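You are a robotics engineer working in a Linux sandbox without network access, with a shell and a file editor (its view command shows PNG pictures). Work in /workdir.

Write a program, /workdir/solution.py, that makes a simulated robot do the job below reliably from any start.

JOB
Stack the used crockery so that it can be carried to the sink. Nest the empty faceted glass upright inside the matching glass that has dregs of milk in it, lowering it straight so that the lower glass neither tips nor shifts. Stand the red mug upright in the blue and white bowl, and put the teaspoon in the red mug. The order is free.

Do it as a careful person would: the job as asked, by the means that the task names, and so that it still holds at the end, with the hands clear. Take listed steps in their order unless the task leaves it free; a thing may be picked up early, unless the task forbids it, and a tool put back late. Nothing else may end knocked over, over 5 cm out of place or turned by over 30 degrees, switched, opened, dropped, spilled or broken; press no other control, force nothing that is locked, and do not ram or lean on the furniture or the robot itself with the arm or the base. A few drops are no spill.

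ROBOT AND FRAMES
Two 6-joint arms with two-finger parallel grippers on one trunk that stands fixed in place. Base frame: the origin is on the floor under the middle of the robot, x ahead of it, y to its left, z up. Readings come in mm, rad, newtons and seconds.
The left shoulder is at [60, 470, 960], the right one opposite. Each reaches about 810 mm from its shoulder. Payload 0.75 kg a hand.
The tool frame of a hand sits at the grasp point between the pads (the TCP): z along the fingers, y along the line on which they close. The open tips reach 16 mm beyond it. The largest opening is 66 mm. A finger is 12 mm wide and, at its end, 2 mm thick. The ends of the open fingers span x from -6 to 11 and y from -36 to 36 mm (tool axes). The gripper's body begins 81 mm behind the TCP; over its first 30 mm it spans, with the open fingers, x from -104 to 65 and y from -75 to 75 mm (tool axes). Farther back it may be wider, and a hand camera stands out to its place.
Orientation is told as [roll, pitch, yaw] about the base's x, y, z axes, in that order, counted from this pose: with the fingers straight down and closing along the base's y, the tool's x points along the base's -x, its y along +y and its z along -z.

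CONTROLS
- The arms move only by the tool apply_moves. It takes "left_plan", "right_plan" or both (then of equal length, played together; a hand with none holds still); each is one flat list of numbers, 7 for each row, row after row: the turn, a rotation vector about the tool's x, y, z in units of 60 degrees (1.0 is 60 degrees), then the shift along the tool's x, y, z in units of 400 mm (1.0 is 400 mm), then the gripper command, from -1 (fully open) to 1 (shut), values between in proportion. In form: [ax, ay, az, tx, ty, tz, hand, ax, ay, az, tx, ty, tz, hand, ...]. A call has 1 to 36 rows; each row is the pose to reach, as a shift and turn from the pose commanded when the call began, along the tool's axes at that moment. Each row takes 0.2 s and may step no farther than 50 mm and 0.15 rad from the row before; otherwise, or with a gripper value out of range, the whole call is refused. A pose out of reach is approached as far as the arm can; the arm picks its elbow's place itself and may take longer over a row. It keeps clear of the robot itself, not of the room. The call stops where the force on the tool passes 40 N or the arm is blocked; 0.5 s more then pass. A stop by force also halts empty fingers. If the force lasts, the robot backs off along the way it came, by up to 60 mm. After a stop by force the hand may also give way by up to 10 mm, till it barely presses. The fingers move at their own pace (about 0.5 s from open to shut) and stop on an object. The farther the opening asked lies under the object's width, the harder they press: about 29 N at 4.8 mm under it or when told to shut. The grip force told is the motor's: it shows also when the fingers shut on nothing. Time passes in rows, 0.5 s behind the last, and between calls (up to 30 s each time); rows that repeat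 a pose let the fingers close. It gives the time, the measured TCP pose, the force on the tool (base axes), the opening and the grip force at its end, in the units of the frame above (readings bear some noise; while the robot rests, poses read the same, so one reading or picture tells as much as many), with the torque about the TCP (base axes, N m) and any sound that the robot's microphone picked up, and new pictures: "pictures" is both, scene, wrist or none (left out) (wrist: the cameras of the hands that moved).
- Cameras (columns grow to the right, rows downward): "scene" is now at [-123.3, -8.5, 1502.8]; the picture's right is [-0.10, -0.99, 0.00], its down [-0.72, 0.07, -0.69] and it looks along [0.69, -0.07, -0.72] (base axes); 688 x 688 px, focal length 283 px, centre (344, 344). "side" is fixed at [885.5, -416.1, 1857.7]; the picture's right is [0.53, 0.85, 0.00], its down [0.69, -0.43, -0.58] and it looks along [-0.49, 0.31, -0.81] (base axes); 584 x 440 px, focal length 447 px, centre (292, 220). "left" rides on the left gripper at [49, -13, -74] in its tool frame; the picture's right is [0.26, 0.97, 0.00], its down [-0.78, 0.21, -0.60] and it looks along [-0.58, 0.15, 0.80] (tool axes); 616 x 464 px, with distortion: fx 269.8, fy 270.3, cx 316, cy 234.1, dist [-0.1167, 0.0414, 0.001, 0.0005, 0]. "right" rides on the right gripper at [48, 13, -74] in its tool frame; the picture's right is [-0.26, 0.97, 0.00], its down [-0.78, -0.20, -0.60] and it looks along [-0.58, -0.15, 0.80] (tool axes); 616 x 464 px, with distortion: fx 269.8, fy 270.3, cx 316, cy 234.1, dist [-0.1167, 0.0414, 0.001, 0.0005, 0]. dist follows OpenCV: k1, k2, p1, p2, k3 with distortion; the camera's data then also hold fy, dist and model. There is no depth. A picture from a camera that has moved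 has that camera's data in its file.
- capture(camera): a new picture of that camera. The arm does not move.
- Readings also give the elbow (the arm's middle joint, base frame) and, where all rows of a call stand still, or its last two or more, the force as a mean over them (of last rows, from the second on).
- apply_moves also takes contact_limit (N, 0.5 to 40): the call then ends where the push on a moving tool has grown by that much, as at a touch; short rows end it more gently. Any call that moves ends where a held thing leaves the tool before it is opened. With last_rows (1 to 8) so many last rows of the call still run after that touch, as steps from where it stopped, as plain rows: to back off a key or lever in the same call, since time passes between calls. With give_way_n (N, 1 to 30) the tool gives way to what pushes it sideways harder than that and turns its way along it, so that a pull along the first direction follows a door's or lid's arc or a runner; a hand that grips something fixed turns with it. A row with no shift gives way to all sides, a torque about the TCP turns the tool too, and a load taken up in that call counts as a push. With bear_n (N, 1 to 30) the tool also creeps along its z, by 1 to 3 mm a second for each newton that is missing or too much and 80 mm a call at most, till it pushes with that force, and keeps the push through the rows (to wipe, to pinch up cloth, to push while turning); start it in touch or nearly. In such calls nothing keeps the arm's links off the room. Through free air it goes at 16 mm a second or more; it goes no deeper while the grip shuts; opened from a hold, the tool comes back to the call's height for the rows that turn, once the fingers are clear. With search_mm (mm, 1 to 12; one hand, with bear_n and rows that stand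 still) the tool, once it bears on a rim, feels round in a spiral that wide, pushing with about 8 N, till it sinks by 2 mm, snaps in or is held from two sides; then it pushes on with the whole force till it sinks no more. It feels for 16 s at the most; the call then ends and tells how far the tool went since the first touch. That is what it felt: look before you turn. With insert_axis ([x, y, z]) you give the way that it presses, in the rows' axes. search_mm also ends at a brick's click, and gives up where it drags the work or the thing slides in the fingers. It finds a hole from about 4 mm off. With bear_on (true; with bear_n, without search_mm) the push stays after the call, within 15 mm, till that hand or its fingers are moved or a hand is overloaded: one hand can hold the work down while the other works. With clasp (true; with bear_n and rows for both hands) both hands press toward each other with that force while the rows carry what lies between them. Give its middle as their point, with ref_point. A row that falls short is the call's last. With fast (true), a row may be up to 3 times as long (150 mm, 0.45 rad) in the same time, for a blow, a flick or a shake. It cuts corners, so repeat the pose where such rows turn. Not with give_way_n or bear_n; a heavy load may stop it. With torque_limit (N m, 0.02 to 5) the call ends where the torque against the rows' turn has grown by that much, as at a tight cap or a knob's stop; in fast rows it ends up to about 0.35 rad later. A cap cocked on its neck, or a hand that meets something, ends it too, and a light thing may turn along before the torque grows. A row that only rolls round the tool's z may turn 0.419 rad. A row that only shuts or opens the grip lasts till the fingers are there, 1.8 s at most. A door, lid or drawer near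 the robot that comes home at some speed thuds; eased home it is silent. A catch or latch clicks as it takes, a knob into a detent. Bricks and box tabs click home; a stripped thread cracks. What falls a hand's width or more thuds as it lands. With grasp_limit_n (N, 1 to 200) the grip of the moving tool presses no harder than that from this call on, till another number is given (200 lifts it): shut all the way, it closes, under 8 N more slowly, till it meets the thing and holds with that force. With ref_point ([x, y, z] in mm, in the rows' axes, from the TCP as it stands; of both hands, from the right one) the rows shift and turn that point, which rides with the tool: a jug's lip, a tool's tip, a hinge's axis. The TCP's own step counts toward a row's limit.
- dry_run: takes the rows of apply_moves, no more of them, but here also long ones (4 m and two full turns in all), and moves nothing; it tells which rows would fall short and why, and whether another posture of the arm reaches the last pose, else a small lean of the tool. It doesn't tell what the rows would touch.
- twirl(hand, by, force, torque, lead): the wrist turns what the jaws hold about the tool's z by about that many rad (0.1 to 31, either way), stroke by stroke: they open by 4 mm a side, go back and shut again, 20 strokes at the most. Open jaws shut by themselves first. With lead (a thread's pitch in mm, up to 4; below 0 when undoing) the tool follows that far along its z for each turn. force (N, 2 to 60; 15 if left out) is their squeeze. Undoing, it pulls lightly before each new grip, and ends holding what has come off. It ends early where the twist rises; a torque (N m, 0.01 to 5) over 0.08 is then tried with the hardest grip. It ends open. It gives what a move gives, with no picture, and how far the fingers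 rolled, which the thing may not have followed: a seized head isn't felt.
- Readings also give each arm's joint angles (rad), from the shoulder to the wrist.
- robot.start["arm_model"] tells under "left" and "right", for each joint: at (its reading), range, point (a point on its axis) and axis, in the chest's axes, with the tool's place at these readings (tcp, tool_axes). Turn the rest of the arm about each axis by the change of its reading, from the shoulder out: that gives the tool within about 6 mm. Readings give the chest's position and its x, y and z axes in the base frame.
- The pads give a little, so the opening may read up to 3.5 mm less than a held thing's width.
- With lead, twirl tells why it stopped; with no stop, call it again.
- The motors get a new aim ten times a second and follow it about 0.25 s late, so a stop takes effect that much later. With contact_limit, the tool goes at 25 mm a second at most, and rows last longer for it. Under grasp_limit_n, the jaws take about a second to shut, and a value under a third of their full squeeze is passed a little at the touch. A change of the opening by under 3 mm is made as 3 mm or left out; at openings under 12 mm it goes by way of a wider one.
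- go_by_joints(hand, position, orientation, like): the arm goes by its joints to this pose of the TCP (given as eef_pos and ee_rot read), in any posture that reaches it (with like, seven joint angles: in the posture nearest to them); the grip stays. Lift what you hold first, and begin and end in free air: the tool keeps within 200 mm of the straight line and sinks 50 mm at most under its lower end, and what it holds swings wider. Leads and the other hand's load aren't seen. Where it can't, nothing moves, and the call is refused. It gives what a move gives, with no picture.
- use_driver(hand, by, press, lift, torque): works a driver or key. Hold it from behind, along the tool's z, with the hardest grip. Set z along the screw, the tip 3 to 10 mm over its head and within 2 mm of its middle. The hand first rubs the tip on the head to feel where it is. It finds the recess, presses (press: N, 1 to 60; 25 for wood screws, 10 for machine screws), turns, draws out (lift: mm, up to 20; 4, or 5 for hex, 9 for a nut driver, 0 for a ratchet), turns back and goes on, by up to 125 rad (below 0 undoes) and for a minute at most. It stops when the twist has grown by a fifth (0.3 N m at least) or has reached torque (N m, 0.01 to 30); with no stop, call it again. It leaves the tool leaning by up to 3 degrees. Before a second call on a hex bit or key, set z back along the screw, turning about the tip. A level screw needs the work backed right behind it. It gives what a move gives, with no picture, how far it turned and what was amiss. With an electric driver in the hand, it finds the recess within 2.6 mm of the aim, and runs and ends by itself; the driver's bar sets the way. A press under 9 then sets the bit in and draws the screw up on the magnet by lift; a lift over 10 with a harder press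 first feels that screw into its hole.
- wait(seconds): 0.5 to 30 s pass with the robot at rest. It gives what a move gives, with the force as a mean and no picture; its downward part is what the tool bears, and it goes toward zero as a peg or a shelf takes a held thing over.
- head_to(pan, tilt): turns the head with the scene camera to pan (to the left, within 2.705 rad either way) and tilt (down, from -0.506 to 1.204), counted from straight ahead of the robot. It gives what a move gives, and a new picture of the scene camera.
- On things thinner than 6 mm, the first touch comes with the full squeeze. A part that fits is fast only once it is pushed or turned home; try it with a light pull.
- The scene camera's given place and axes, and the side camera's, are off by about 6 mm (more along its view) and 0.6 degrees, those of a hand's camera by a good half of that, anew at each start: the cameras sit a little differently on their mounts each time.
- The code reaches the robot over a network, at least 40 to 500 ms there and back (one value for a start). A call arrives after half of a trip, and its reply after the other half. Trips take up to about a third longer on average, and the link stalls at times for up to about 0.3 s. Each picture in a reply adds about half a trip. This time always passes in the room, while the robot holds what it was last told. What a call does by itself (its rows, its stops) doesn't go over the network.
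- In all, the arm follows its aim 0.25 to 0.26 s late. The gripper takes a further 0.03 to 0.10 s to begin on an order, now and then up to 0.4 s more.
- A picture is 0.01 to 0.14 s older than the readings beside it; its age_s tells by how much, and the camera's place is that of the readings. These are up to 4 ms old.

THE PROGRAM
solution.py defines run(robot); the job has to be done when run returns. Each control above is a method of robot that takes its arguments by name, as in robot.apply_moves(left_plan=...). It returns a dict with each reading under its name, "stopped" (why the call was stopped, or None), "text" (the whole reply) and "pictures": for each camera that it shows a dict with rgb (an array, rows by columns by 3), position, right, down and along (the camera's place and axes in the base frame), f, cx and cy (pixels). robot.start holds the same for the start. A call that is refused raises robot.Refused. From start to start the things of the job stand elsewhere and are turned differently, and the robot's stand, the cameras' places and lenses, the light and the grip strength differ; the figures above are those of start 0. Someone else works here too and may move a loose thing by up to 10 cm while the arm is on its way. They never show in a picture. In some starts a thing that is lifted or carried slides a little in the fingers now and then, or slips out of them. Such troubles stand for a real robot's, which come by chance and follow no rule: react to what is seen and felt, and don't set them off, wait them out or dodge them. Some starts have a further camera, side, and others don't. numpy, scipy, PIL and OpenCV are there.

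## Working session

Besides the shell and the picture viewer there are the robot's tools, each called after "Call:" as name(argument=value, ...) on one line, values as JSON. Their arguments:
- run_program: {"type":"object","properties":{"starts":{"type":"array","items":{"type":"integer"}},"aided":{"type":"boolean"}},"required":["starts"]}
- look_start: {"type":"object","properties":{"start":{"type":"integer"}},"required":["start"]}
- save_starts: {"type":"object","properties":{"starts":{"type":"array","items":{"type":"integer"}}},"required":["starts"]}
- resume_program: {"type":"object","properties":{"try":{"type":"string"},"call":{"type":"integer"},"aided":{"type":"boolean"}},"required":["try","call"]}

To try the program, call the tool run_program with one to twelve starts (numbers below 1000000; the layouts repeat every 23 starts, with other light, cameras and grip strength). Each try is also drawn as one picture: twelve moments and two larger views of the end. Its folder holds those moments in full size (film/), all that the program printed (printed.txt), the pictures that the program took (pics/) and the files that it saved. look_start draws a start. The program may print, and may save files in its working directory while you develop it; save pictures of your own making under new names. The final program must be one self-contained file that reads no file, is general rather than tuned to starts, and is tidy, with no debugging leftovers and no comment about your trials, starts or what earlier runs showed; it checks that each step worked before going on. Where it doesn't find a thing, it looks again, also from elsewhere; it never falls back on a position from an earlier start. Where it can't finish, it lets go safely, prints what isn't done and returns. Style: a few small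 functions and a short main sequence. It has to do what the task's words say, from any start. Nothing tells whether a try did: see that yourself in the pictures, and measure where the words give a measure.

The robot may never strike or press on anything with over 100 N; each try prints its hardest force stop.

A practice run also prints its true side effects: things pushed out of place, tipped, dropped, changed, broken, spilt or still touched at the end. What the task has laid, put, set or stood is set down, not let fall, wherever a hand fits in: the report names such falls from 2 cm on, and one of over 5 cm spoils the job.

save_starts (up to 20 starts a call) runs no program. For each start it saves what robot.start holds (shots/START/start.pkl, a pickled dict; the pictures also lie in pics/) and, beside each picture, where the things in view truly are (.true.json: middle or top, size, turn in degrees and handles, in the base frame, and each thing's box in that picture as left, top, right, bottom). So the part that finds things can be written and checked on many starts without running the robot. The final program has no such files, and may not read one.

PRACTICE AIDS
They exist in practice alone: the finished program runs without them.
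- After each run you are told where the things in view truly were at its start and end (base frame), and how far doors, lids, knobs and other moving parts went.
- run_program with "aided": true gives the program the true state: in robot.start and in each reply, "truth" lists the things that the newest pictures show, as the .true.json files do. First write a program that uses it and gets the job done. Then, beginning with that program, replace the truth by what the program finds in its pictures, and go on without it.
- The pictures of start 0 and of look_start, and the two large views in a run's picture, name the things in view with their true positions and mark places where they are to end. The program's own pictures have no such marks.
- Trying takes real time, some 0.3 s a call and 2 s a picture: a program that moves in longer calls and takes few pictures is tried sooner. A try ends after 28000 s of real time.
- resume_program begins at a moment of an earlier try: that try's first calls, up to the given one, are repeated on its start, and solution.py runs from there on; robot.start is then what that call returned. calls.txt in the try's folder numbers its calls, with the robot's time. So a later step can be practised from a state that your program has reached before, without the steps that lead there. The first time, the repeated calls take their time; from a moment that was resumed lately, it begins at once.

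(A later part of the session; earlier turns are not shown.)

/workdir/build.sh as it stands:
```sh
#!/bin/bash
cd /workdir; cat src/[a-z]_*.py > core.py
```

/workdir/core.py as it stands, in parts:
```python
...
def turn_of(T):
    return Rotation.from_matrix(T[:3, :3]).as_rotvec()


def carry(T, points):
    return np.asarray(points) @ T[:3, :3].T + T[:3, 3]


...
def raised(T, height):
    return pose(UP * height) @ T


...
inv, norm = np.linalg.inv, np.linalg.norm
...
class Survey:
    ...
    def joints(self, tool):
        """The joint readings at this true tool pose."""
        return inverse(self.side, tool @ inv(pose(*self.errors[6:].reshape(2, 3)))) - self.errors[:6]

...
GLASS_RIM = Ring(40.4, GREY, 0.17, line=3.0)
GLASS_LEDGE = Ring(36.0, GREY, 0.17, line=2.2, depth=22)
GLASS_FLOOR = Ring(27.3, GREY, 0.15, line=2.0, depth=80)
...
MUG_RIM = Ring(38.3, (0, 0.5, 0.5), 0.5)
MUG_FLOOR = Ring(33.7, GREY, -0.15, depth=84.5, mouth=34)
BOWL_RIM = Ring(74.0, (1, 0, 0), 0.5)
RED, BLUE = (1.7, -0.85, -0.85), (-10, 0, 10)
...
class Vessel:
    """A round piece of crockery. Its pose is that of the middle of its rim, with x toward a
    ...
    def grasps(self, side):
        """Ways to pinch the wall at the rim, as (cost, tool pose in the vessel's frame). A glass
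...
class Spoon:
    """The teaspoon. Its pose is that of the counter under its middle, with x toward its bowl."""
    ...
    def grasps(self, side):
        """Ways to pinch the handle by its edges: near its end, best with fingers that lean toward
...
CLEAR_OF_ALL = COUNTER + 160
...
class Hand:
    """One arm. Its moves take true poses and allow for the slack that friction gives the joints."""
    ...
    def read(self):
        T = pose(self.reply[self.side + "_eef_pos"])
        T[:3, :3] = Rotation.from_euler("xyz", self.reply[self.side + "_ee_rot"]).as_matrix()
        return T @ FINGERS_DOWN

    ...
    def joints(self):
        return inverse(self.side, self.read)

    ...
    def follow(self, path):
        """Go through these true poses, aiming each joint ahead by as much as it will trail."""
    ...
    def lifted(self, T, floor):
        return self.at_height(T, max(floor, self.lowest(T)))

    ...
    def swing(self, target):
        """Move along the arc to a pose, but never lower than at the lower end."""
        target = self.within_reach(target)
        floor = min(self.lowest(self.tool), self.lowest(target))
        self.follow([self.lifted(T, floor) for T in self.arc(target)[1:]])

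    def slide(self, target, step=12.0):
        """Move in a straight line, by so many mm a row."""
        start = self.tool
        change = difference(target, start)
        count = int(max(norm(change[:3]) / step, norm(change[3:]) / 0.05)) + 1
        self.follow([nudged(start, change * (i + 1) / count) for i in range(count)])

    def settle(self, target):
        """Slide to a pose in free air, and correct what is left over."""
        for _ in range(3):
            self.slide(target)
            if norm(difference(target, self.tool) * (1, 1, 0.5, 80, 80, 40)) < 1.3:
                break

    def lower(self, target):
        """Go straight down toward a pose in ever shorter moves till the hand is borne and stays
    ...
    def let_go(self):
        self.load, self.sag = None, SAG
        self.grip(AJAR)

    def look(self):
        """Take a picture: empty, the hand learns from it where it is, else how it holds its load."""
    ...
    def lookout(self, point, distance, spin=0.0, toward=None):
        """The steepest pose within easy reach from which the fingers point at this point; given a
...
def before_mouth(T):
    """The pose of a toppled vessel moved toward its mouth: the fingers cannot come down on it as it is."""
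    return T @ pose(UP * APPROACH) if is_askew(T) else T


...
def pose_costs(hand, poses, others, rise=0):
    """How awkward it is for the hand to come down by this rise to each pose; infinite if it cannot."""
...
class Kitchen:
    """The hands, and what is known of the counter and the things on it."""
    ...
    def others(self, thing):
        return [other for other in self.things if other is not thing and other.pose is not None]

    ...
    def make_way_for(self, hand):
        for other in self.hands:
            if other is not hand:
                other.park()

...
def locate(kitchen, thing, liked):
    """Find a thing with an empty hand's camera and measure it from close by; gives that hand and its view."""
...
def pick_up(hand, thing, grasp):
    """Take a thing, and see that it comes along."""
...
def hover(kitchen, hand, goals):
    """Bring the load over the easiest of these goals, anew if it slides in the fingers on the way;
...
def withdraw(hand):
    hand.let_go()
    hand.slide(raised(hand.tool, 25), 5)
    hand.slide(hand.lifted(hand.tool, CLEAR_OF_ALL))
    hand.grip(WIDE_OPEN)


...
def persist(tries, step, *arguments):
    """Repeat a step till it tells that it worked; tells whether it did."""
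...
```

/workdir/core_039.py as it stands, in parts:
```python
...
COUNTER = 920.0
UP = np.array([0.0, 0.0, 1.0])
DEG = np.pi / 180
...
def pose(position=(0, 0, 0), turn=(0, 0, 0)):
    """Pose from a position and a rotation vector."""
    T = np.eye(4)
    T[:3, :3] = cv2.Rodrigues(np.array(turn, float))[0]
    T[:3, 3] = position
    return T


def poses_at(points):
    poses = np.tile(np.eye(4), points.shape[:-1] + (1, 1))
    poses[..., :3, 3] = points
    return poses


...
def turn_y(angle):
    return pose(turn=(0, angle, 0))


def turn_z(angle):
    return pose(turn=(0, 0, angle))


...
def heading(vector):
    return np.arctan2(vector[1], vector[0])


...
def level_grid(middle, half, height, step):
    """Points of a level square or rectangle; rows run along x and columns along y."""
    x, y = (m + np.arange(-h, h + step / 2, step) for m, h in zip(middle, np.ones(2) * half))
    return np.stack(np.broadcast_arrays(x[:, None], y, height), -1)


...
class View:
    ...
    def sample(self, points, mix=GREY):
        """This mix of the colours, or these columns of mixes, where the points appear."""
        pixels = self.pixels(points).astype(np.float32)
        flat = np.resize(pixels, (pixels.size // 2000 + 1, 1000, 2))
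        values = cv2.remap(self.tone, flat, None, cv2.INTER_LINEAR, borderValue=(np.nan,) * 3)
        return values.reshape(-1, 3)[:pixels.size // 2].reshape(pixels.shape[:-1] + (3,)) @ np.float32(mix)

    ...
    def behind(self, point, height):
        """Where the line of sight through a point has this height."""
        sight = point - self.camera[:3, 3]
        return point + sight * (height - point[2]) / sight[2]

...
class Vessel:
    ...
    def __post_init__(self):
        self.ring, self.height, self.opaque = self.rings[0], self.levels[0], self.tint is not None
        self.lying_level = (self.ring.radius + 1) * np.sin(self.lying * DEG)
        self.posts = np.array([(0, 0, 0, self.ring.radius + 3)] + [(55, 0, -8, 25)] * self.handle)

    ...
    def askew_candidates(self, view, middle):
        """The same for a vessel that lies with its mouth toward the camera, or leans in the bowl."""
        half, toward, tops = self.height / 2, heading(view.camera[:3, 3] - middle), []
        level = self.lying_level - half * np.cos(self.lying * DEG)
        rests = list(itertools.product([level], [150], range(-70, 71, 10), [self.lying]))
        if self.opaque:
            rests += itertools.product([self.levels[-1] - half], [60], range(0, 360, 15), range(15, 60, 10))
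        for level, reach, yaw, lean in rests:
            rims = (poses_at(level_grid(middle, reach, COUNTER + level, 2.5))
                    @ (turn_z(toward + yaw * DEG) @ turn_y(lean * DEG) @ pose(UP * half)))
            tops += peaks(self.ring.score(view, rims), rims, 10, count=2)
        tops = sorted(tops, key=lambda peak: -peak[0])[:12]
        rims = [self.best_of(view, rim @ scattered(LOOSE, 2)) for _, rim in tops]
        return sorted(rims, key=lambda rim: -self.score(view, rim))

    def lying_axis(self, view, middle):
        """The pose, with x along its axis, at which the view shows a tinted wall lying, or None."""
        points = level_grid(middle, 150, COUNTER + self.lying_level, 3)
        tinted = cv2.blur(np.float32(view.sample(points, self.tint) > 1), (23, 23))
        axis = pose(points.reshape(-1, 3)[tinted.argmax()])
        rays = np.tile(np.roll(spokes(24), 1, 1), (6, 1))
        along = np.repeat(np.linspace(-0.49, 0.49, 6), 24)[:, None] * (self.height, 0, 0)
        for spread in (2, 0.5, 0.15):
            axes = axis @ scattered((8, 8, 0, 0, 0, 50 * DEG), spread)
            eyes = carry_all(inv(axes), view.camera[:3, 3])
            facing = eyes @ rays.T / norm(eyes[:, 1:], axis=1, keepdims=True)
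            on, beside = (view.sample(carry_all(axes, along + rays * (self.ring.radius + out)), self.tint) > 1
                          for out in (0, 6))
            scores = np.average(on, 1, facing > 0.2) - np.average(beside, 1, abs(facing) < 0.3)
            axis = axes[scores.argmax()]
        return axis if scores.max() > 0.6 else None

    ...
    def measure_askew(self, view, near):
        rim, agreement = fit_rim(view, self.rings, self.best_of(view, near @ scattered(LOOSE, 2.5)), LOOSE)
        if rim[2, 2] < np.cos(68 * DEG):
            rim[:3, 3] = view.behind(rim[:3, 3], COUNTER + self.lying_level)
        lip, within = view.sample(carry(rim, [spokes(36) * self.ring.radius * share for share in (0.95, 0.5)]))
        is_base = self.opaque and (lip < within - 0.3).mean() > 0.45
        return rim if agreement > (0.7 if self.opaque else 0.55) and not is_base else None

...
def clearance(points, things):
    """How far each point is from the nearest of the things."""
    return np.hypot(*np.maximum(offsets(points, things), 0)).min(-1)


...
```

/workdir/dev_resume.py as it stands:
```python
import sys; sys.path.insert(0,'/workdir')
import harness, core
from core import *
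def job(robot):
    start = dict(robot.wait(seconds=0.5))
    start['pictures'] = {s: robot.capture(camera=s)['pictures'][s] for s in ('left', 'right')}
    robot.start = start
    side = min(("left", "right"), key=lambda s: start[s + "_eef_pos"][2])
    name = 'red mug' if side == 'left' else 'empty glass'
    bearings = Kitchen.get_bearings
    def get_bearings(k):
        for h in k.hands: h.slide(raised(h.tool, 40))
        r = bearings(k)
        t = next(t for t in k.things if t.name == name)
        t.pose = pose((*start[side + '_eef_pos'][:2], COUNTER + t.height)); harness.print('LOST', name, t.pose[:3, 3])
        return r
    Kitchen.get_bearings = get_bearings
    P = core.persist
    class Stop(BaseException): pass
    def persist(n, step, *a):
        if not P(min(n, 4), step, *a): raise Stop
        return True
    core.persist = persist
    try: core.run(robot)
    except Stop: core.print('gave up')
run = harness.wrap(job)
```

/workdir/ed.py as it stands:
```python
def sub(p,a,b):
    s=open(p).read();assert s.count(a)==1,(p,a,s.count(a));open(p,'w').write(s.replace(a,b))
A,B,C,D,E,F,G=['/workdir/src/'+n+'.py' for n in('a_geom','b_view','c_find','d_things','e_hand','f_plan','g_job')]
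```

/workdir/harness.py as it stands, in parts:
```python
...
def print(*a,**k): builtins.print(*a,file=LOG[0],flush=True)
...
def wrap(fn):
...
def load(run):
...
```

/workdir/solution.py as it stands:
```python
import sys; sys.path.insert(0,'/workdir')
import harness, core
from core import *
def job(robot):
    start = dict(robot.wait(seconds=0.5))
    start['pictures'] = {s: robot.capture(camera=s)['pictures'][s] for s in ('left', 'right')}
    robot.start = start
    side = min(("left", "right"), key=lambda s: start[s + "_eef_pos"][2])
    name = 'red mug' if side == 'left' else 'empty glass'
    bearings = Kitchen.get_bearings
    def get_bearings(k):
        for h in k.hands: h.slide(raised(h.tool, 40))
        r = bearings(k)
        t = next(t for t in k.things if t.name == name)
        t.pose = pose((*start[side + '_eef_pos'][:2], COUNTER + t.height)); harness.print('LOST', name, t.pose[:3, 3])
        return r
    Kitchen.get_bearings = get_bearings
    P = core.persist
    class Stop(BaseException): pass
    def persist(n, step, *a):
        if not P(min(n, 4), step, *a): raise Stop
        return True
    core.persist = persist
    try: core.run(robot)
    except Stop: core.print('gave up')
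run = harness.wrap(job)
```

```bash
cd /workdir; cp -r src src_bak13; python - <<'E'
from ed import *
sub(D,'''        self.lying_level = (self.ring.radius + 1) * np.sin(self.lying * DEG)
''','''        lean, half = self.lying * DEG, self.height / 2
        self.lying_level = (self.ring.radius + 1) * np.sin(lean) - half * np.cos(lean)
        self.cradled_level = self.levels[-1] - half
''')
sub(D,'''        """The same for a vessel that lies with its mouth toward the camera, or leans in the bowl."""
        half, toward, tops = self.height / 2, heading(view.camera[:3, 3] - middle), []
        level = self.lying_level - half * np.cos(self.lying * DEG)
        rests = list(itertools.product([level], [150], range(-70, 71, 10), [self.lying]))
        if self.opaque:
            rests += itertools.product([self.levels[-1] - half], [60], range(0, 360, 15), range(15, 60, 10))
        for level, reach, yaw, lean in rests:
            rims = (poses_at(level_grid(middle, reach, COUNTER + level, 2.5))
                    @ (turn_z(toward + yaw * DEG) @ turn_y(lean * DEG) @ pose(UP * half)))
''','''        """The same for a vessel that has toppled, on the counter or in the bowl, and shows its mouth."""
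        toward, tops = heading(view.camera[:3, 3] - middle), []
        rests = list(itertools.product([self.lying_level], [150], range(-70, 71, 10), [self.lying]))
        if self.opaque:
            rests += itertools.product([self.cradled_level], [60], range(0, 360, 15), range(15, 60, 10))
            rests += itertools.product([self.cradled_level], [60], range(-70, 71, 10), range(65, 100, 10))
        for level, reach, yaw, lean in rests:
            rims = (poses_at(level_grid(middle, reach, COUNTER + level, 2.5))
                    @ (turn_z(toward + yaw * DEG) @ turn_y(lean * DEG) @ pose(UP * self.height / 2)))
''')
sub(D,'''    def lying_axis(self, view, middle):
        """The pose, with x along its axis, at which the view shows a tinted wall lying, or None."""
        points = level_grid(middle, 150, COUNTER + self.lying_level, 3)
        tinted = cv2.blur(np.float32(view.sample(points, self.tint) > 1), (23, 23))
        axis = pose(points.reshape(-1, 3)[tinted.argmax()])
''','''    def lying_axis(self, view, middle, others):
        """The pose, with x along its axis, at which the view shows a tinted wall lying, or None."""
        points = level_grid(middle, 150, COUNTER + self.lying_level, 3)
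        tinted = cv2.blur(np.float32(view.sample(points, self.tint) > 1), (23, 23))
        middle = points.reshape(-1, 3)[tinted.argmax()]
        axis = pose(middle if clearance(middle, others) else view.behind(middle, COUNTER + self.cradled_level))
''')
sub(D,'''        if rim[2, 2] < np.cos(68 * DEG):
            rim[:3, 3] = view.behind(rim[:3, 3], COUNTER + self.lying_level)
''','''        rise = rim[2, 2] * self.height / 2
        if rim[2, 3] - rise < COUNTER + self.lying_level + 11 or not self.opaque:
            rim[:3, 3] = view.behind(rim[:3, 3], COUNTER + self.lying_level + self.height / 2 * np.cos(self.lying * DEG))
''')
E
grep -n "lying_level\|lying_axis\|clearance" src/*.py; python t69.py 2>/dev/null; cat t69.py
```

```text
src/d_things.py:31:        self.lying_level = (self.ring.radius + 1) * np.sin(lean) - half * np.cos(lean)
src/d_things.py:67:        rests = list(itertools.product([self.lying_level], [150], range(-70, 71, 10), [self.lying]))
src/d_things.py:79:    def lying_axis(self, view, middle, others):
src/d_things.py:81:        points = level_grid(middle, 150, COUNTER + self.lying_level, 3)
src/d_things.py:84:        axis = pose(middle if clearance(middle, others) else view.behind(middle, COUNTER + self.cradled_level))
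src/d_things.py:125:        if rim[2, 3] - rise < COUNTER + self.lying_level + 11 or not self.opaque:
src/d_things.py:126:            rim[:3, 3] = view.behind(rim[:3, 3], COUNTER + self.lying_level + self.height / 2 * np.cos(self.lying * DEG))
src/f_plan.py:19:def clearance(points, things):
src/f_plan.py:51:    gap = (np.minimum(clearance(balls, others), balls[..., 2] - COUNTER + 5) - HAND_BALLS[:, 3]).min(1)
src/g_job.py:61:        return places[on_strip & (clearance(outlines, self.others(thing)).min(1) > 30)]
src/g_job.py:102:            if near is None or clearance(near[:3, 3], kitchen.others(vessel)) < 5:
src/g_job.py:111:    if vessel.opaque and (axis := vessel.lying_axis(hand.look(), point)) is not None:
from harness import *
from core import *
ims=[]
for a in sys.argv[1:]:
    r,ks=a.split(':');V=load(r)
    for k in map(int,ks.split(',')):
        v=V[k];im=np.clip(v.rgb*1.2,0,255).astype(np.uint8)
        for n,name,j,near,T in V.calls:
            if j==k and T is not None:
                for u in v.pixels(carry(T,spokes(24)*40)): cv2.circle(im,tuple(np.clip(u,-99,999).astype(int)),2,(0,255,0),-1)
        ims.append(label(im,r[-2:]+' '+str(k)));print(k,v.camera[:3,3])
sheet(ims,size=(540,406))
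```

```bash
cd /workdir && python - <<'E'
from ed import *
sub(D,'''        lean, half = self.lying * DEG, self.height / 2
        self.lying_level = (self.ring.radius + 1) * np.sin(lean) - half * np.cos(lean)
        self.cradled_level = self.levels[-1] - half
''','''        self.lying_level = (self.ring.radius + 1) * np.sin(self.lying * DEG)
        self.cradled_level = self.levels[-1] - self.height / 2  # Of its middle, at any lean in the bowl.
''')
sub(D,'''        toward, tops = heading(view.camera[:3, 3] - middle), []
        rests = list(itertools.product([self.lying_level], [150], range(-70, 71, 10), [self.lying]))
''','''        half, toward, tops = self.height / 2, heading(view.camera[:3, 3] - middle), []
        level = self.lying_level - half * np.cos(self.lying * DEG)
        rests = list(itertools.product([level], [150], range(-70, 71, 10), [self.lying]))
''')
sub(D,"pose(UP * self.height / 2)))","pose(UP * half)))")
sub(D,'''        rise = rim[2, 2] * self.height / 2
        if rim[2, 3] - rise < COUNTER + self.lying_level + 11 or not self.opaque:
            rim[:3, 3] = view.behind(rim[:3, 3], COUNTER + self.lying_level + self.height / 2 * np.cos(self.lying * DEG))
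''','''        cradled = self.opaque and rim[2, 3] > COUNTER + self.lying_level + 12
        if rim[2, 2] < np.cos(68 * DEG) and not cradled:
            rim[:3, 3] = view.behind(rim[:3, 3], COUNTER + self.lying_level)
''')
sub(G,"if near is None or clearance(near[:3, 3], kitchen.others(vessel)) < 5:","if near is None or (not vessel.opaque and clearance(near[:3, 3], kitchen.others(vessel)) < 5):")
sub(G,"vessel.lying_axis(hand.look(), point))","vessel.lying_axis(hand.look(), point, kitchen.others(vessel)))")
E
./build.sh; sed -i 's/lambda r,th,v,m:print(f. v{v.k} c{w.n} AXIS/lambda r,th,v,m,o:print(f'"'"' v{v.k} c{w.n} AXIS/' harness.py; grep -n "AXIS" harness.py | cut -c1-140; awk 'length>118{print FILENAME": "FNR": "length}' core.py; cp dev_resume.py solution.py; sed -n 142,150p runs/039_start214/calls.txt
```

```text
86:            patch(core.Vessel,'lying_axis',lambda r,th,v,m,o:print(f' v{v.k} c{w.n} AXIS',th.name,r is not None and (r[:3,3],round(core.h
142 331.2 s apply_moves
143 331.6 s capture
144 334.9 s apply_moves
145 336.6 s apply_moves
146 339.2 s apply_moves
147 340.7 s apply_moves
148 342.5 s apply_moves
149 348.4 s apply_moves
150 348.8 s capture
```

Call:
resume_program(try="039_start214", call=145, aided=true)

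```text
start 214: the program ran to its end; ended at 988 s after 285 calls; force stops 0; side effects: none; picture: runs/040_start214/film.png
truly, at the start (base frame, mm): faceted glass middle [548.0, -246.0, 965.0], turned -18.0 degrees; faceted glass middle [448.0, -396.0, 965.0], turned -158.0 degrees; mug middle [567.0, 11.0, 967.0], turned 72.0 degrees; cereal bowl middle [475.0, 251.0, 954.0], turned -109.0 degrees; teaspoon middle [440.0, -92.0, 927.0], turned -110.0 degrees; black probe middle [645.0, 377.0, 926.0], turned -90.0 degrees; red probe middle [670.0, 377.0, 926.0], turned -90.0 degrees
truly, at the end (base frame, mm): faceted glass middle [449.0, -394.0, 998.0], turned -24.0 degrees; faceted glass middle [449.0, -394.0, 965.0], turned -160.0 degrees; mug middle [481.0, 261.0, 980.0], turned 56.0 degrees; cereal bowl middle [475.0, 249.0, 954.0], turned -109.0 degrees; teaspoon middle [487.0, 246.0, 1004.0], turned 173.0 degrees; black probe middle [645.0, 377.0, 926.0], turned -90.0 degrees
truly, parts that move: multimeter dial turns from -90 (shut) to 90 (open) degrees: 0 at the start, 0 to 0 on the way, 0 at the end; tool drawer slides from 0 (shut) to 420 (open) mm: 0 at the start, 0 to 0 on the way, 0 at the end; crockery door turns from 0 (shut) to 100 (open) degrees: 0 at the start, 0 to 0 on the way, 0 at the end
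c52 Trouble: the red mug is not between the fingers.
c139 Trouble: the teaspoon is not between the fingers.
c222 Trouble: the teaspoon is not between the fingers.
```

```bash
cd /workdir && cp core_039.py solution.py; grep -n "LOST\|STOP\|Trouble\|PLAN\|located\|IS_IN.*True\|AXIS\|SWIVEL" runs/040_start214/log.txt | cut -c1-190 | head -40
```

```text
8:LOST red mug [ 520.5  362.4 1015. ]
11:  located glass with milk [ 442.7 -391.8 1010. ] yaw 0 tilt 0.0 | err [-6.3  2.2 -0. ] true yaw -160.0 tilt 0
12:  located empty glass [ 445.4 -393.1 1039.7] yaw 0 tilt 3.5 | err [-3.6  0.9 -3.3] true yaw -24.0 tilt 1
13:  IS_IN v7 empty glass True 0.87 [ 445.4 -393.1 1039.7] yaw 0 tilt 3.5 [('facet', 449, -394, 998, 1), ('facet', 449, -394, 965, 0), ('mug', 536, 370, 967, 0), ('cerea', 475, 250, 954, 0),
16:  located bowl [467. 251. 988.] yaw -0 tilt 0.0 | err [-8.  1. -0.] true yaw -110.0 tilt 0
20:  located red mug [ 526.3  353.6 1015. ] yaw 84 tilt 0.0 | err [-7.3  2.4  0.5] true yaw 83.0 tilt 0
21:PLAN t423 red mug left tilt 10 [-0.2  0.3  1.4 -0.2  1.4 -1.9]  [-0.4 -0.1  0.2  1.   1.9 -0.3] [-1.1  0.   0.5] 14
27:   STOP 52 stopped in row 13 (left hand): the held thing left the tool; the commanded pose is now the measured one
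28:Trouble: the red mug is not between the fingers.
32:  located bowl [467.1 250.7 988. ] yaw -0 tilt 0.0 | err [-7.9  0.7 -0. ] true yaw -110.0 tilt 0
40:  located red mug [ 476.4  245.7 1027.1] yaw 72 tilt 12.0 | err [ 5.6  3.7 -0.4] true yaw 71.0 tilt 14
41:PLAN t500 red mug left tilt 20 [-0.4  0.2  1.4 -0.3  1.4 -2.5]  [-0.3  0.1 -0.1  0.8  2.1 -0.2] [-0.7 -0.4  0.3] 33
53:  located red mug [ 457.   246.6 1027.6] yaw 56 tilt 7.2 | err [-13.4   1.3   0.1] true yaw 56.0 tilt 7
54:  IS_IN v24 red mug True 1.0 [ 457.   246.6 1027.6] yaw 56 tilt 7.2 [('facet', 449, -394, 998, 1), ('facet', 449, -394, 965, 0), ('mug', 481, 261, 980, 7), ('cerea', 475, 249, 954, 0), ('
57:  located red mug [ 457.4  247.1 1026. ] yaw 56 tilt 6.8 | err [-13.    1.9  -1.5] true yaw 56.0 tilt 7
61:  located teaspoon [432.1 -90.7 920. ] yaw -110 tilt 0.0 | err [-7.9  1.3  0. ] true yaw -110.0 tilt 0
62:PLAN t595 teaspoon right tilt 20 [0.8 0.5 1.3 0.1 1.  2.6] relay [-1.6  0.3 -1.2  3.8  2.   1.4] [0.2 0.5 4.5] 8
65:  located teaspoon [437.3 -91.4 920. ] yaw -110 tilt 0.0 | err [-2.7  0.6  0. ] true yaw -110.0 tilt 0
69:   STOP 139 stopped in row 8 (right hand): the held thing left the tool; the commanded pose is now the measured one
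70:Trouble: the teaspoon is not between the fingers.
74:  located red mug [ 458.5  246.7 1026.5] yaw 56 tilt 6.9 | err [-11.9   1.5  -1. ] true yaw 56.0 tilt 7
78:  located teaspoon [433.  -87.7 920. ] yaw -110 tilt 0.0 | err [-6.   2.3  0. ] true yaw -110.0 tilt 5
79:PLAN t695 teaspoon right tilt 20 [0.8 0.5 1.3 0.1 1.  2.6] relay [-1.4 -0.5  0.4  3.5  0.9  1.6] [-1.  -0.   0.8] 17
82:  located teaspoon [436.7 -88.5 920. ] yaw -110 tilt 0.0 | err [-2.3  1.5  0. ] true yaw -110.0 tilt 5
94:  located red mug [ 458.7  247.  1026.1] yaw 56 tilt 7.0 | err [-11.6   1.7  -1.4] true yaw 56.0 tilt 7
98:  located teaspoon [436.8 -77.8 920. ] yaw -90 tilt 0.0 | err [-6.2  1.2  0. ] true yaw -90.0 tilt 5
99:PLAN t807 teaspoon left tilt -40 [-0.8  0.7  1.1 -0.6  0.9  1. ]  [-0.4  0.2 -0.2  1.   2.  -0.3] [-0.8 -0.5  0.2] 71
105:   STOP 222 stopped in row 10 (left hand): the held thing left the tool; the commanded pose is now the measured one
106:Trouble: the teaspoon is not between the fingers.
110:  located red mug [ 458.7  247.2 1026.1] yaw 56 tilt 7.1 | err [-11.7   2.   -1.4] true yaw 56.0 tilt 7
114:  located teaspoon [446.3 -20.9 920. ] yaw -98 tilt 0.0 | err [-6.7  2.1  0. ] true yaw -100.0 tilt 13
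115:PLAN t883 teaspoon left tilt -35 [-0.7  0.7  1.1 -0.6  1.1  1.2]  [-0.4  0.1  0.   1.   1.9 -0.3] [-0.9 -0.4 -0.2] 87
127:  IS_IN v58 teaspoon True 0.98 [ 474.2  247.3 1005. ] yaw 180 tilt 80.0 [('facet', 449, -394, 998, 1), ('facet', 449, -394, 965, 0), ('mug', 481, 261, 980, 7), ('cerea', 475, 249, 954, 0
```

```bash
cd /workdir && python - <<'E'
import glob,os
caps=[l.split() for l in open('runs/039_start214/calls.txt') if 'capture' in l or 'head_to' in l]
pics=sorted(int(os.path.basename(f).split('_')[0]) for f in glob.glob('runs/039_start214/pics/*.png') if not os.path.basename(f).startswith('000'))
print([(c[0],p) for c,p in zip(caps,pics) if 170<p<225])
E
sed -n 160,182p runs/039_start214/calls.txt | tr '\n' ';'; cp dev_resume.py solution.py
```

```text
[('143', 177), ('150', 185), ('152', 187), ('154', 189), ('156', 192), ('158', 194), ('160', 196), ('173', 210), ('180', 218), ('182', 220), ('184', 222)]
160 374.1 s capture;161 377.0 s apply_moves;162 378.8 s apply_moves;163 380.4 s apply_moves;164 382.3 s apply_moves;165 383.8 s apply_moves;166 385.4 s apply_moves;167 386.9 s apply_moves;168 388.5 s apply_moves;169 390.0 s apply_moves;170 391.5 s apply_moves;171 393.6 s apply_moves;172 396.2 s apply_moves;173 396.6 s capture;174 401.6 s apply_moves;175 403.3 s apply_moves;176 405.9 s apply_moves;177 407.5 s apply_moves;178 409.3 s apply_moves;179 414.7 s apply_moves;180 415.1 s capture;181 420.0 s apply_moves;182 420.4 s capture;
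```

Call:
resume_program(try="039_start214", call=175, aided=true)

```text
start 214: the program ran to its end; ended at 707 s after 131 calls; force stops 0; side effects: mug was dropped, not set down; mug was let fall 8 cm into its place; picture: runs/041_start214/film.png
truly, at the start (base frame, mm): faceted glass middle [548.0, -246.0, 965.0], turned -18.0 degrees; faceted glass middle [448.0, -396.0, 965.0], turned -158.0 degrees; mug middle [567.0, 11.0, 967.0], turned 72.0 degrees; cereal bowl middle [475.0, 251.0, 954.0], turned -109.0 degrees; teaspoon middle [440.0, -92.0, 927.0], turned -110.0 degrees; black probe middle [645.0, 377.0, 926.0], turned -90.0 degrees; red probe middle [670.0, 377.0, 926.0], turned -90.0 degrees
truly, at the end (base frame, mm): faceted glass middle [449.0, -394.0, 998.0], turned -24.0 degrees; faceted glass middle [449.0, -394.0, 965.0], turned -160.0 degrees; mug middle [473.0, 264.0, 980.0], turned 95.0 degrees; cereal bowl middle [474.0, 250.0, 954.0], turned -108.0 degrees; teaspoon middle [496.0, 250.0, 1001.0], turned -171.0 degrees; black probe middle [645.0, 377.0, 926.0], turned -90.0 degrees
truly, parts that move: multimeter dial turns from -90 (shut) to 90 (open) degrees: 0 at the start, 0 to 0 on the way, 0 at the end; tool drawer slides from 0 (shut) to 420 (open) mm: 0 at the start, 0 to 0 on the way, 0 at the end; crockery door turns from 0 (shut) to 100 (open) degrees: 0 at the start, 0 to 0 on the way, 0 at the end
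```

```bash
cd /workdir && cp core_039.py solution.py; ls runs/041_start214/pics | grep png | head -12 | tr '\n' ' '; ls runs/041_start214/film; head -12 runs/041_start214/log.txt | cut -c1-200; python - <<'E'
from harness import *
import builtins
V=load('041_start214')
for m in V.moves[:8]:
    r=m[3]; builtins.print(m[0],m[1],r.get('time'),r.get('left_eef_pos'),r.get('left_finger_gap'),[(t['name'],t['centre'],t['tilt']) for t in r.get('truth',[]) if t['name'] in('mug','cereal bowl')])
E
```

```text
217_left.png 218_right.png 219_scene.png 223_scene.png 225_left.png 227_left.png 229_left.png 232_right.png 234_right.png 236_right.png 239_right.png 241_right.png 00_335s.png
01_354s.png
02_394s.png
03_407s.png
04_420s.png
05_471s.png
06_496s.png
07_551s.png
08_584s.png
09_617s.png
10_689s.png
11_707s.png
overview bowl [array([484., 260.]), array([ 649., -205.]), array([ 612., -148.])]
overview red mug [array([504., 260.]), array([ 649., -203.]), array([ 573., -233.])]
overview glass with milk [array([ 461., -386.]), array([622., 323.]), array([ 667., -215.])]
overview empty glass [array([567., 471.]), array([ 504., -411.]), array([ 579., -235.])]
overview teaspoon [array([452., -80.]), array([480., 376.]), array([599., 430.])]
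calib left 3 [-0.4  0.2 -0.   1.   1.6 -0.3] [ 3.2  2.8 -4. ]
calib right 3 [-1.3 -0.3  0.2  3.4  1.1  1.5] [ 0.5  0.8 -0.8]
LOST red mug [ 438.9  242.6 1015. ]
 v6 c23 glass with milk: a=0.74 [ 441.  -393.1 1010. ] yaw 0 tilt 0.0 d [-1.1 -0.2 -0. ] | err [-8.   0.9 -0. ] true yaw -160.0 tilt 0
 v7 c25 glass with milk: a=0.57 [ 440.4 -392.2 1010. ] yaw -0 tilt 0.0 d [-0.6  0.9 -0. ] | err [-8.6  1.8 -0. ] true yaw -160.0 tilt 0
  located glass with milk [ 440.4 -392.2 1010. ] yaw -0 tilt 0.0 | err [-8.6  1.8 -0. ] true yaw -160.0 tilt 0
  located empty glass [ 442.4 -392.2 1040.1] yaw -0 tilt 0.1 | err [-6.6  1.8 -2.9] true yaw -24.0 tilt 1
1 wait 404.6 [438.9, 242.6, 1115.0] 28.0 [('mug', [473.0, 264.0, 980.0], 5), ('cereal bowl', [474.0, 250.0, 954.0], 0)]
2 capture None None None [('mug', [473.0, 264.0, 980.0], 5), ('cereal bowl', [474.0, 250.0, 954.0], 0)]
3 capture None None None [('mug', [473.0, 264.0, 980.0], 5), ('cereal bowl', [474.0, 250.0, 954.0], 0)]
4 head_to 407.3 [438.6, 242.7, 1115.1] 28.0 [('mug', [473.0, 264.0, 980.0], 5), ('cereal bowl', [474.0, 250.0, 954.0], 0)]
5 apply_moves 409.7 [432.8, 245.4, 1166.9] 66.1 [('mug', [473.0, 264.0, 980.0], 5), ('cereal bowl', [474.0, 250.0, 954.0], 0)]
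6 apply_moves 411.9 [432.8, 245.2, 1167.3] 66.1 [('mug', [473.0, 264.0, 980.0], 5), ('cereal bowl', [474.0, 250.0, 954.0], 0)]
7 apply_moves 419.3 [287.4, 472.7, 1174.2] 66.1 [('mug', [473.0, 264.0, 980.0], 5), ('cereal bowl', [474.0, 250.0, 954.0], 0)]
8 capture None None None [('mug', [473.0, 264.0, 980.0], 5), ('cereal bowl', [474.0, 250.0, 954.0], 0)]
```

```bash
cd /workdir && cat dev_topple.py; cat > dev_cradle.py <<'E'
import sys; sys.path.insert(0,'/workdir')
import harness, core
from core import *
def lay(kitchen, thing, target, rng):
    locate(kitchen, target, None); locate(kitchen, thing, None)
    others = kitchen.others(thing); p0 = thing.pose
    ways = [(h, g) for h in kitchen.hands for c, g in thing.grasps(h.side) if abs(g[2,0]) < .7]
    ways = [(h, g) for h, g in ways if pose_costs(h, (p0 @ g)[None], others)[0] < 10 and h.side == 'left']
    best = []
    for _ in range(400):
        roll = np.pi + rng.choice([-1, 1]) * rng.uniform(0, 80) * DEG
        T = pose((*target.pose[:2,3], COUNTER + 62)) @ turn_z(rng.uniform(2, 4.4)) @ turn_y(88 * DEG) @ pose((0, 0, 47.5)) @ turn_z(roll)
        for h, g in ways:
            c = pose_costs(h, np.array([T @ g, before_mouth(T) @ g]), others).max()
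            if c < 10: best.append((c + max(0, 1 - h.survey.joints(T @ g)[4]) * 3, T, h, g))
    if not best: harness.print('LAY impossible'); raise SystemExit
    c, T, hand, g = min(best, key=lambda b: b[0])
    locate(kitchen, thing, hand); kitchen.make_way_for(hand)
    pick_up(hand, thing, g); hover(kitchen, hand, T[None])
    hand.settle(raised(T @ inv(hand.hold), 40)); hand.lower(raised(T @ inv(hand.hold), -8))
    hand.let_go(); hand.slide(pose(T[:3,2] * 35) @ hand.tool, 5); withdraw(hand)
    thing.pose = pose((*(carry(T, (0,0,-45))[:2] + rng.normal(size=2) * 15), COUNTER + thing.height))
    harness.print('LAID', c, thing.name, T[:3,3], 'mouth', round(heading(T[:,2]) / DEG))
    if AWAY(rng):
        middle = carry(T, (0, 0, -47.5)); along = heading(T[:,2]); steep = hand.lookout(middle, 30)
        s0 = (heading(steep[:, 0]) - along) % np.pi
        for s0, s1 in ((s0 - np.pi, s0 + 0.4), (s0, s0 - 3.5)):
            way = pose(middle, turn_of(steep)) @ [turn_z(s) @ pose((-3.5, 0, -30)) for s in np.linspace(s0, s1, 35).clip(-2.8, 2.8)]
            if abs(s0) < 2.8 and np.isfinite(pose_costs(hand, way, others)).all(): break
        hand.swing(hand.lifted(way[0], CLEAR_OF_ALL)); hand.settle(raised(way[0], 35))
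        left = hand.lower(way[0])
        if left < 15: hand.follow(raised(way, -10))
        hand.slide(hand.lifted(hand.tool, CLEAR_OF_ALL))
        kitchen.robot.capture(camera='left')
        harness.print('TURNED AWAY', left, [(t['centre'], t['yaw'], t['tilt']) for t in kitchen.robot.now if t['name'] in ('mug', 'cereal bowl')])
    return True
AWAY = lambda rng: True
def job(robot):
    glass = Vessel("empty glass", (GLASS_RIM, GLASS_LEDGE, GLASS_FLOOR), (90, 117), pinch=21, depth=-3, lying=78)
    milk_glass = Vessel("glass with milk", (GLASS_RIM, GLASS_LEDGE), (90,), milk=True)
    mug = Vessel("red mug", (MUG_RIM, MUG_FLOOR), (95, 109), tint=RED, handle=True, pinch=27, depth=14)
    bowl = Vessel("bowl", (BOWL_RIM,), (68,), tint=BLUE)
    kitchen = Kitchen(robot, [bowl, mug, milk_glass, glass, Spoon()])
    persist(2, kitchen.get_bearings)
    rng = np.random.default_rng(int(robot.start['pictures']['scene']['rgb'].sum()))
    G = Kitchen.guesses
    try:
        if not persist(1, lay, kitchen, mug, bowl, rng): return
    except SystemExit: return
    Kitchen.guesses = lambda k, t: itertools.islice(G(k, t), 2)
    if not persist(4, put, kitchen, mug, bowl): core.print('NOT DONE')
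    persist(3, step_back, kitchen)
run = harness.wrap(job)
E
cp dev_cradle.py solution.py
```

```text
import sys; sys.path.insert(0,'/workdir')
import harness, core
from core import *
def lay(kitchen, thing, target, rng):
    locate(kitchen, target, None); locate(kitchen, thing, None); locate(kitchen, kitchen.things[4], None); locate(kitchen, kitchen.things[3], None)
    others = kitchen.others(thing); p0 = thing.pose
    ways = [(h, g) for h in kitchen.hands for c, g in thing.grasps(h.side) if abs(g[2,0]) < .7]
    ways = [(h, g) for h, g in ways if pose_costs(h, (p0 @ g)[None], others)[0] < 10]
    want = rng.uniform(-70, 70) * DEG
    for _ in range(1500):
        c = np.array([kitchen.edge + 90, (target.pose[1,3] + p0[1,3]) / 2]) + rng.normal(size=2) * (35, 90)
        T = pose((*c, 0)) @ turn_z(want + rng.normal() * (.2 + _ / 2000)) @ turn_y(52 * DEG) @ pose((0, 0, 45)) @ turn_z(rng.choice([-1, 1]) * rng.uniform(70, 150) * DEG)
        T = raised(T, COUNTER - carry(T, thing.outline())[:, 2].min()); O = carry(T, thing.outline())
        O = np.r_[O, O + 40 * T[:3, 2]]
        if O[:,0].min() < kitchen.edge + 30 or O[:,0].max() > kitchen.edge + 250 or clearance(O * (1,1,0), others).min() < 5: continue
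        ok = [(h, g) for h in kitchen.hands if (G := [g for hh, g in ways if hh is h]) for g, k in zip(G, pose_costs(h, T @ np.array(G), others)) if k < 4]
        if ok: break
    else: harness.print('LAY impossible'); return True
    hand, g = ok[rng.integers(len(ok))]
    locate(kitchen, thing, hand); kitchen.make_way_for(hand)
    pick_up(hand, thing, g); carry_to(kitchen, hand, T); hand.look()
    hand.settle(raised(T @ inv(hand.hold), 20)); hand.lower(raised(T @ inv(hand.hold), -8))
    hand.let_go(); hand.slide(hand.tool @ pose((0, 0, -50)), 5); withdraw(hand)
    thing.pose = pose((*(carry(T, (0,0,-45))[:2] + rng.normal(size=2) * 25), COUNTER + thing.height))
    harness.print('LAID', thing.name, T[:3,3], 'mouth', round(heading(T[:,2]) / DEG))
    return True
def job(robot):
    glass = Vessel("empty glass", (GLASS_RIM, GLASS_LEDGE, GLASS_FLOOR), (90, 117), pinch=21, depth=-3, lying=78)
    milk_glass = Vessel("glass with milk", (GLASS_RIM, GLASS_LEDGE), (90,), milk=True)
    mug = Vessel("red mug", (MUG_RIM, MUG_FLOOR), (95, 109), tint=RED, handle=True, pinch=27, depth=14)
    bowl = Vessel("bowl", (BOWL_RIM,), (68,), tint=BLUE)
    kitchen = Kitchen(robot, [bowl, mug, milk_glass, glass, Spoon()])
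    persist(2, kitchen.get_bearings)
    rng = np.random.default_rng(int(robot.start['pictures']['scene']['rgb'].sum()))
    persist(1, lay, kitchen, mug, bowl, rng)
    if not persist(5, put, kitchen, mug, bowl): core.print('NOT DONE', mug.name)
    persist(3, step_back, kitchen)
run = harness.wrap(job)
```

Call:
run_program(starts=[4,5,12], aided=true)

```text
start 4: the program ran to its end; ended at 50 s after 23 calls; force stops 0; side effects: none; picture: runs/042_start4/film.png
truly, at the start (base frame, mm): faceted glass middle [348.0, -135.0, 965.0], turned -56.0 degrees; faceted glass middle [443.0, -378.0, 965.0], turned 24.0 degrees; mug middle [399.0, 5.0, 967.0], turned -72.0 degrees; cereal bowl middle [403.0, 349.0, 954.0], turned 119.0 degrees; teaspoon middle [298.0, 128.0, 927.0], turned -99.0 degrees; black probe middle [545.0, 478.0, 926.0], turned -90.0 degrees; red probe middle [570.0, 478.0, 926.0], turned -90.0 degrees; hob screw middle [590.0, -460.0, 928.0], turned -90.0 degrees; hob screw middle [586.0, -550.0, 923.0], turned -87.0 degrees; hob screw middle [612.0, -518.0, 923.0], turned 47.0 degrees; plug fuse middle [619.0, 455.0, 923.0], turned -82.0 degrees; black test lead middle [584.0, 635.0, 923.0]; red test lead middle [608.0, 595.0, 923.0]; blanking cap middle [620.0, -330.0, 944.0], turned -90.0 degrees; gas union middle [620.0, -330.0, 935.0], turned -90.0 degrees; insulating tape middle [600.0, -680.0, 929.0], turned -90.0 degrees
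truly, at the end (base frame, mm): faceted glass middle [348.0, -135.0, 965.0], turned -56.0 degrees; faceted glass middle [443.0, -378.0, 965.0], turned 24.0 degrees; mug middle [399.0, 5.0, 967.0], turned -72.0 degrees; cereal bowl middle [403.0, 349.0, 954.0], turned 119.0 degrees; teaspoon middle [298.0, 128.0, 927.0], turned -99.0 degrees; spanner middle [575.0, 110.0, 924.0], turned -107.0 degrees; cross-head screwdriver middle [550.0, -120.0, 934.0], turned 86.0 degrees; pliers middle [621.0, -102.0, 928.0], turned -81.0 degrees; spanner middle [595.0, 265.0, 923.0], turned -42.0 degrees; hob screw middle [590.0, -460.0, 928.0], turned -90.0 degrees; hob screw middle [586.0, -550.0, 923.0], turned -87.0 degrees; hob screw middle [612.0, -518.0, 923.0], turned 47.0 degrees; wire brush middle [698.0, -30.0, 940.0], turned -79.0 degrees; sponge middle [710.0, 170.0, 936.0]; blanking cap middle [620.0, -330.0, 944.0], turned -90.0 degrees; gas union middle [620.0, -330.0, 935.0], turned -90.0 degrees

start 5: the program ran to its end; ended at 45 s after 23 calls; force stops 0; side effects: none; picture: runs/042_start5/film.png
truly, at the start (base frame, mm): faceted glass middle [475.0, -188.0, 965.0], turned 166.0 degrees; faceted glass middle [446.0, -304.0, 965.0], turned 71.0 degrees; mug middle [538.0, 89.0, 967.0], turned -84.0 degrees; cereal bowl middle [467.0, 345.0, 954.0], turned 121.0 degrees; teaspoon middle [409.0, 88.0, 927.0], turned -105.0 degrees; black probe middle [645.0, 478.0, 926.0], turned -90.0 degrees; red probe middle [670.0, 478.0, 926.0], turned -90.0 degrees
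truly, at the end (base frame, mm): faceted glass middle [475.0, -188.0, 965.0], turned 166.0 degrees; faceted glass middle [446.0, -304.0, 965.0], turned 71.0 degrees; mug middle [538.0, 89.0, 967.0], turned -84.0 degrees; cereal bowl middle [467.0, 345.0, 954.0], turned 121.0 degrees; teaspoon middle [409.0, 88.0, 927.0], turned -105.0 degrees; spanner middle [675.0, 110.0, 924.0], turned -107.0 degrees; spanner middle [695.0, 265.0, 923.0], turned -42.0 degrees; sponge middle [810.0, 170.0, 936.0]; pliers middle [721.0, -102.0, 928.0], turned -81.0 degrees; cross-head screwdriver middle [650.0, -120.0, 934.0], turned 86.0 degrees; wire brush middle [798.0, -30.0, 940.0], turned -79.0 degrees; black probe middle [645.0, 478.0, 926.0], turned -90.0 degrees; plug fuse middle [719.0, 455.0, 923.0], turned -82.0 degrees; red probe middle [670.0, 478.0, 926.0], turned -90.0 degrees

start 12: the program ran to its end; ended at 54 s after 24 calls; force stops 0; side effects: none; picture: runs/042_start12/film.png
truly, at the start (base frame, mm): faceted glass middle [362.0, -86.0, 965.0], turned -98.0 degrees; faceted glass middle [560.0, -287.0, 965.0], turned 111.0 degrees; mug middle [519.0, 68.0, 967.0], turned -87.0 degrees; cereal bowl middle [443.0, 338.0, 954.0], turned 159.0 degrees; teaspoon middle [375.0, 121.0, 927.0], turned -87.0 degrees; hob screw middle [636.0, -500.0, 923.0], turned -87.0 degrees; hob screw middle [640.0, -410.0, 928.0], turned -90.0 degrees; hob screw middle [662.0, -468.0, 923.0], turned 47.0 degrees; insulating tape middle [650.0, -630.0, 929.0], turned -90.0 degrees
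truly, at the end (base frame, mm): faceted glass middle [362.0, -86.0, 965.0], turned -98.0 degrees; faceted glass middle [560.0, -287.0, 965.0], turned 111.0 degrees; mug middle [519.0, 68.0, 967.0], turned -87.0 degrees; cereal bowl middle [443.0, 338.0, 954.0], turned 159.0 degrees; teaspoon middle [375.0, 121.0, 927.0], turned -87.0 degrees; spanner middle [625.0, 160.0, 924.0], turned -107.0 degrees; pliers middle [671.0, -52.0, 928.0], turned -81.0 degrees; spanner middle [645.0, 315.0, 923.0], turned -42.0 degrees; cross-head screwdriver middle [600.0, -70.0, 934.0], turned 86.0 degrees; sponge middle [760.0, 220.0, 936.0]; wire brush middle [748.0, 20.0, 940.0], turned -79.0 degrees; hob screw middle [636.0, -500.0, 923.0], turned -87.0 degrees; hob screw middle [640.0, -410.0, 928.0], turned -90.0 degrees; mug middle [855.0, 80.0, 967.0], turned 110.0 degrees; hob screw middle [662.0, -468.0, 923.0], turned 47.0 degrees
```

```bash
cd /workdir && cp core_039.py solution.py; cat t66.py | head -30; cat > t84.py <<'E'
import pickle
from core import *
np.set_printoptions(suppress=True,precision=1,linewidth=200)
class R: start=pickle.load(open('shots/0/start.pkl','rb'))
hands=[Hand(R,s,300) for s in('left','right')]
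mug = Vessel("red mug", (MUG_RIM, MUG_FLOOR), (95, 109), tint=RED, handle=True, pinch=27, depth=14)
bowl = Vessel("bowl", (BOWL_RIM,), (68,), tint=BLUE)
for b in ((304,398),(403,349),(475,251),(467,345),(353,344)):
  bowl.pose=pose((*b,988))
  for lean in (88,70):
    row=[]
    for mouth in range(0,360,20):
      best=[]
      for roll in (np.pi+75*DEG,np.pi-75*DEG):
        T=pose((*b,COUNTER+61.5))@turn_z(mouth*DEG)@turn_y(lean*DEG)@pose((0,0,47.5))@turn_z(roll)
        c=np.inf
        for h in hands:
            G=np.array([g for _,g in mug.grasps(h.side)])
            c=min(c,np.maximum(pose_costs(h,T@G,[bowl]),pose_costs(h,before_mouth(T)@G,[bowl])).min())
        best.append('#' if c<10 else '+' if c<99 else '.')
      row.append(''.join(best))
    print(b,lean,' '.join(row))
E
python t84.py
```

```text
from t14 import *
rng=np.random.default_rng(0)
def grasps(th,tilts):
    for azimuth, facing, tilt in itertools.product(range(-165, 181, 15), (1, -1), tilts):
        yield tilt,turn_z(azimuth * DEG) @ pose((th.ring.radius, 0, -th.pinch / 2 * np.cos(tilt * DEG))) @ turn_z(facing * np.pi / 2) @ FINGERS_DOWN @ turn_y(tilt * DEG) @ pose((-3.5, 0, th.pinch / 2 - 16))
for name,tg,lean,z in (('glass','milk',78.5,41.5),('mug','bowl',90,39)):
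  res=[]
  for s in range(23):
    k,K=setup(s);th=K[name];oth=k.others(th);p0=th.pose
    W=list(grasps(th,(-45,-40,-30,-20,0,20,30,40,45)));G=np.array([g for _,g in W]);tl=np.array([t for t,_ in W])
    for n in range(12):
        for _ in range(200):
            c=(K[tg].pose[:2,3]+p0[:2,3])/2+rng.normal(size=2)*70;yaw=rng.uniform(0,6.283)
            T=pose((*c,920+z))@turn_z(yaw)@turn_y(lean*DEG)@pose((0,0,45));O=carry(T,th.outline()[:32])
            if O[:,0].min()>k.edge and O[:,0].max()<k.edge+280 and clearance(O*(1,1,0),oth).min()>0: break
        c=np.array([np.maximum(pose_costs(h,T@G,oth),pose_costs(h,T@pose((0,0,25))@G,oth)) for h in k.hands])
        near=min(k.hands,key=lambda h:norm(T[:3,3]-shoulder(h.side)))
        rel=abs((yaw-heading(T[:3,3]-shoulder(near.side))+np.pi)%(2*np.pi)-np.pi)/DEG
        res.append((rel,c.min(),c[:,tl>=0].min(),c[:,abs(tl)<=40].min()))
  res=np.array(res)
  print(name,'ok',(res[:,1:]<10).mean(0)*100,'any',(res[:,1:]<99).mean(0)*100)
  for a in range(0,180,30): m=(res[:,0]>=a)&(res[:,0]<a+30);print('  ',a,m.sum(),(res[m,1:]<10).mean(0)*100,(res[m,1:]<99).mean(0)*100)
(304, 398) 88 .+ .+ .+ ++ ++ +# ## #+ ## +# +# ## ++ ++ +. +. +. ..
(304, 398) 70 ## ## ## ## ## ## ## ## ## ## ## ## ## ## ## ## ## ##
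(403, 349) 88 .+ .+ .+ .+ +# ## ## ## ## ## +# ## #+ +. +. +. +. ..
(403, 349) 70 ++ ## ## ## ## ## ## ## ## ## ## ## ## ## ## ## #+ ++
(475, 251) 88 .. .. .# .# +# ## #+ ## ## +# ## #+ #+ #. .. .. .. ..
(475, 251) 70 .. ## ## ## ## ## ## ## ## ## ## ## ## ## ## .. .. ..
(467, 345) 88 .. .. .+ .# +# ## #+ ## ## ## +# ## #+ #. +. +. .. ..
(467, 345) 70 .. ++ ## ## ## ## ## ## ## ## ## ## ## ## ## ## ++ ..
(353, 344) 88 .+ .+ .+ ++ +# ## ## ## ## ## ## ## ++ +. +. +. +. ..
(353, 344) 70 ## ## ## ## ## ## ## ## ## ## ## ## ## ## ## ## #+ ++
```

```bash
cd /workdir && python - <<'E'
s=open('dev_cradle.py').read()
s=s.replace("    try:\n        if not persist(1, lay","    persist(4, put, kitchen, mug, bowl)\n    try:\n        if not persist(1, lay")
s=s.replace("    pick_up(hand, thing, g); hover(kitchen, hand, T[None])\n","    pick_up(hand, thing, g); hand.slide(raised(hand.tool, 90)); hover(kitchen, hand, T[None])\n")
s=s.replace("rng.uniform(2, 4.4)","rng.uniform(1.3, 4.4)").replace("range(400)","range(200)")
open('dev_cradle.py','w').write(s)
E
cp dev_cradle.py solution.py
```

```text
(no output)
```

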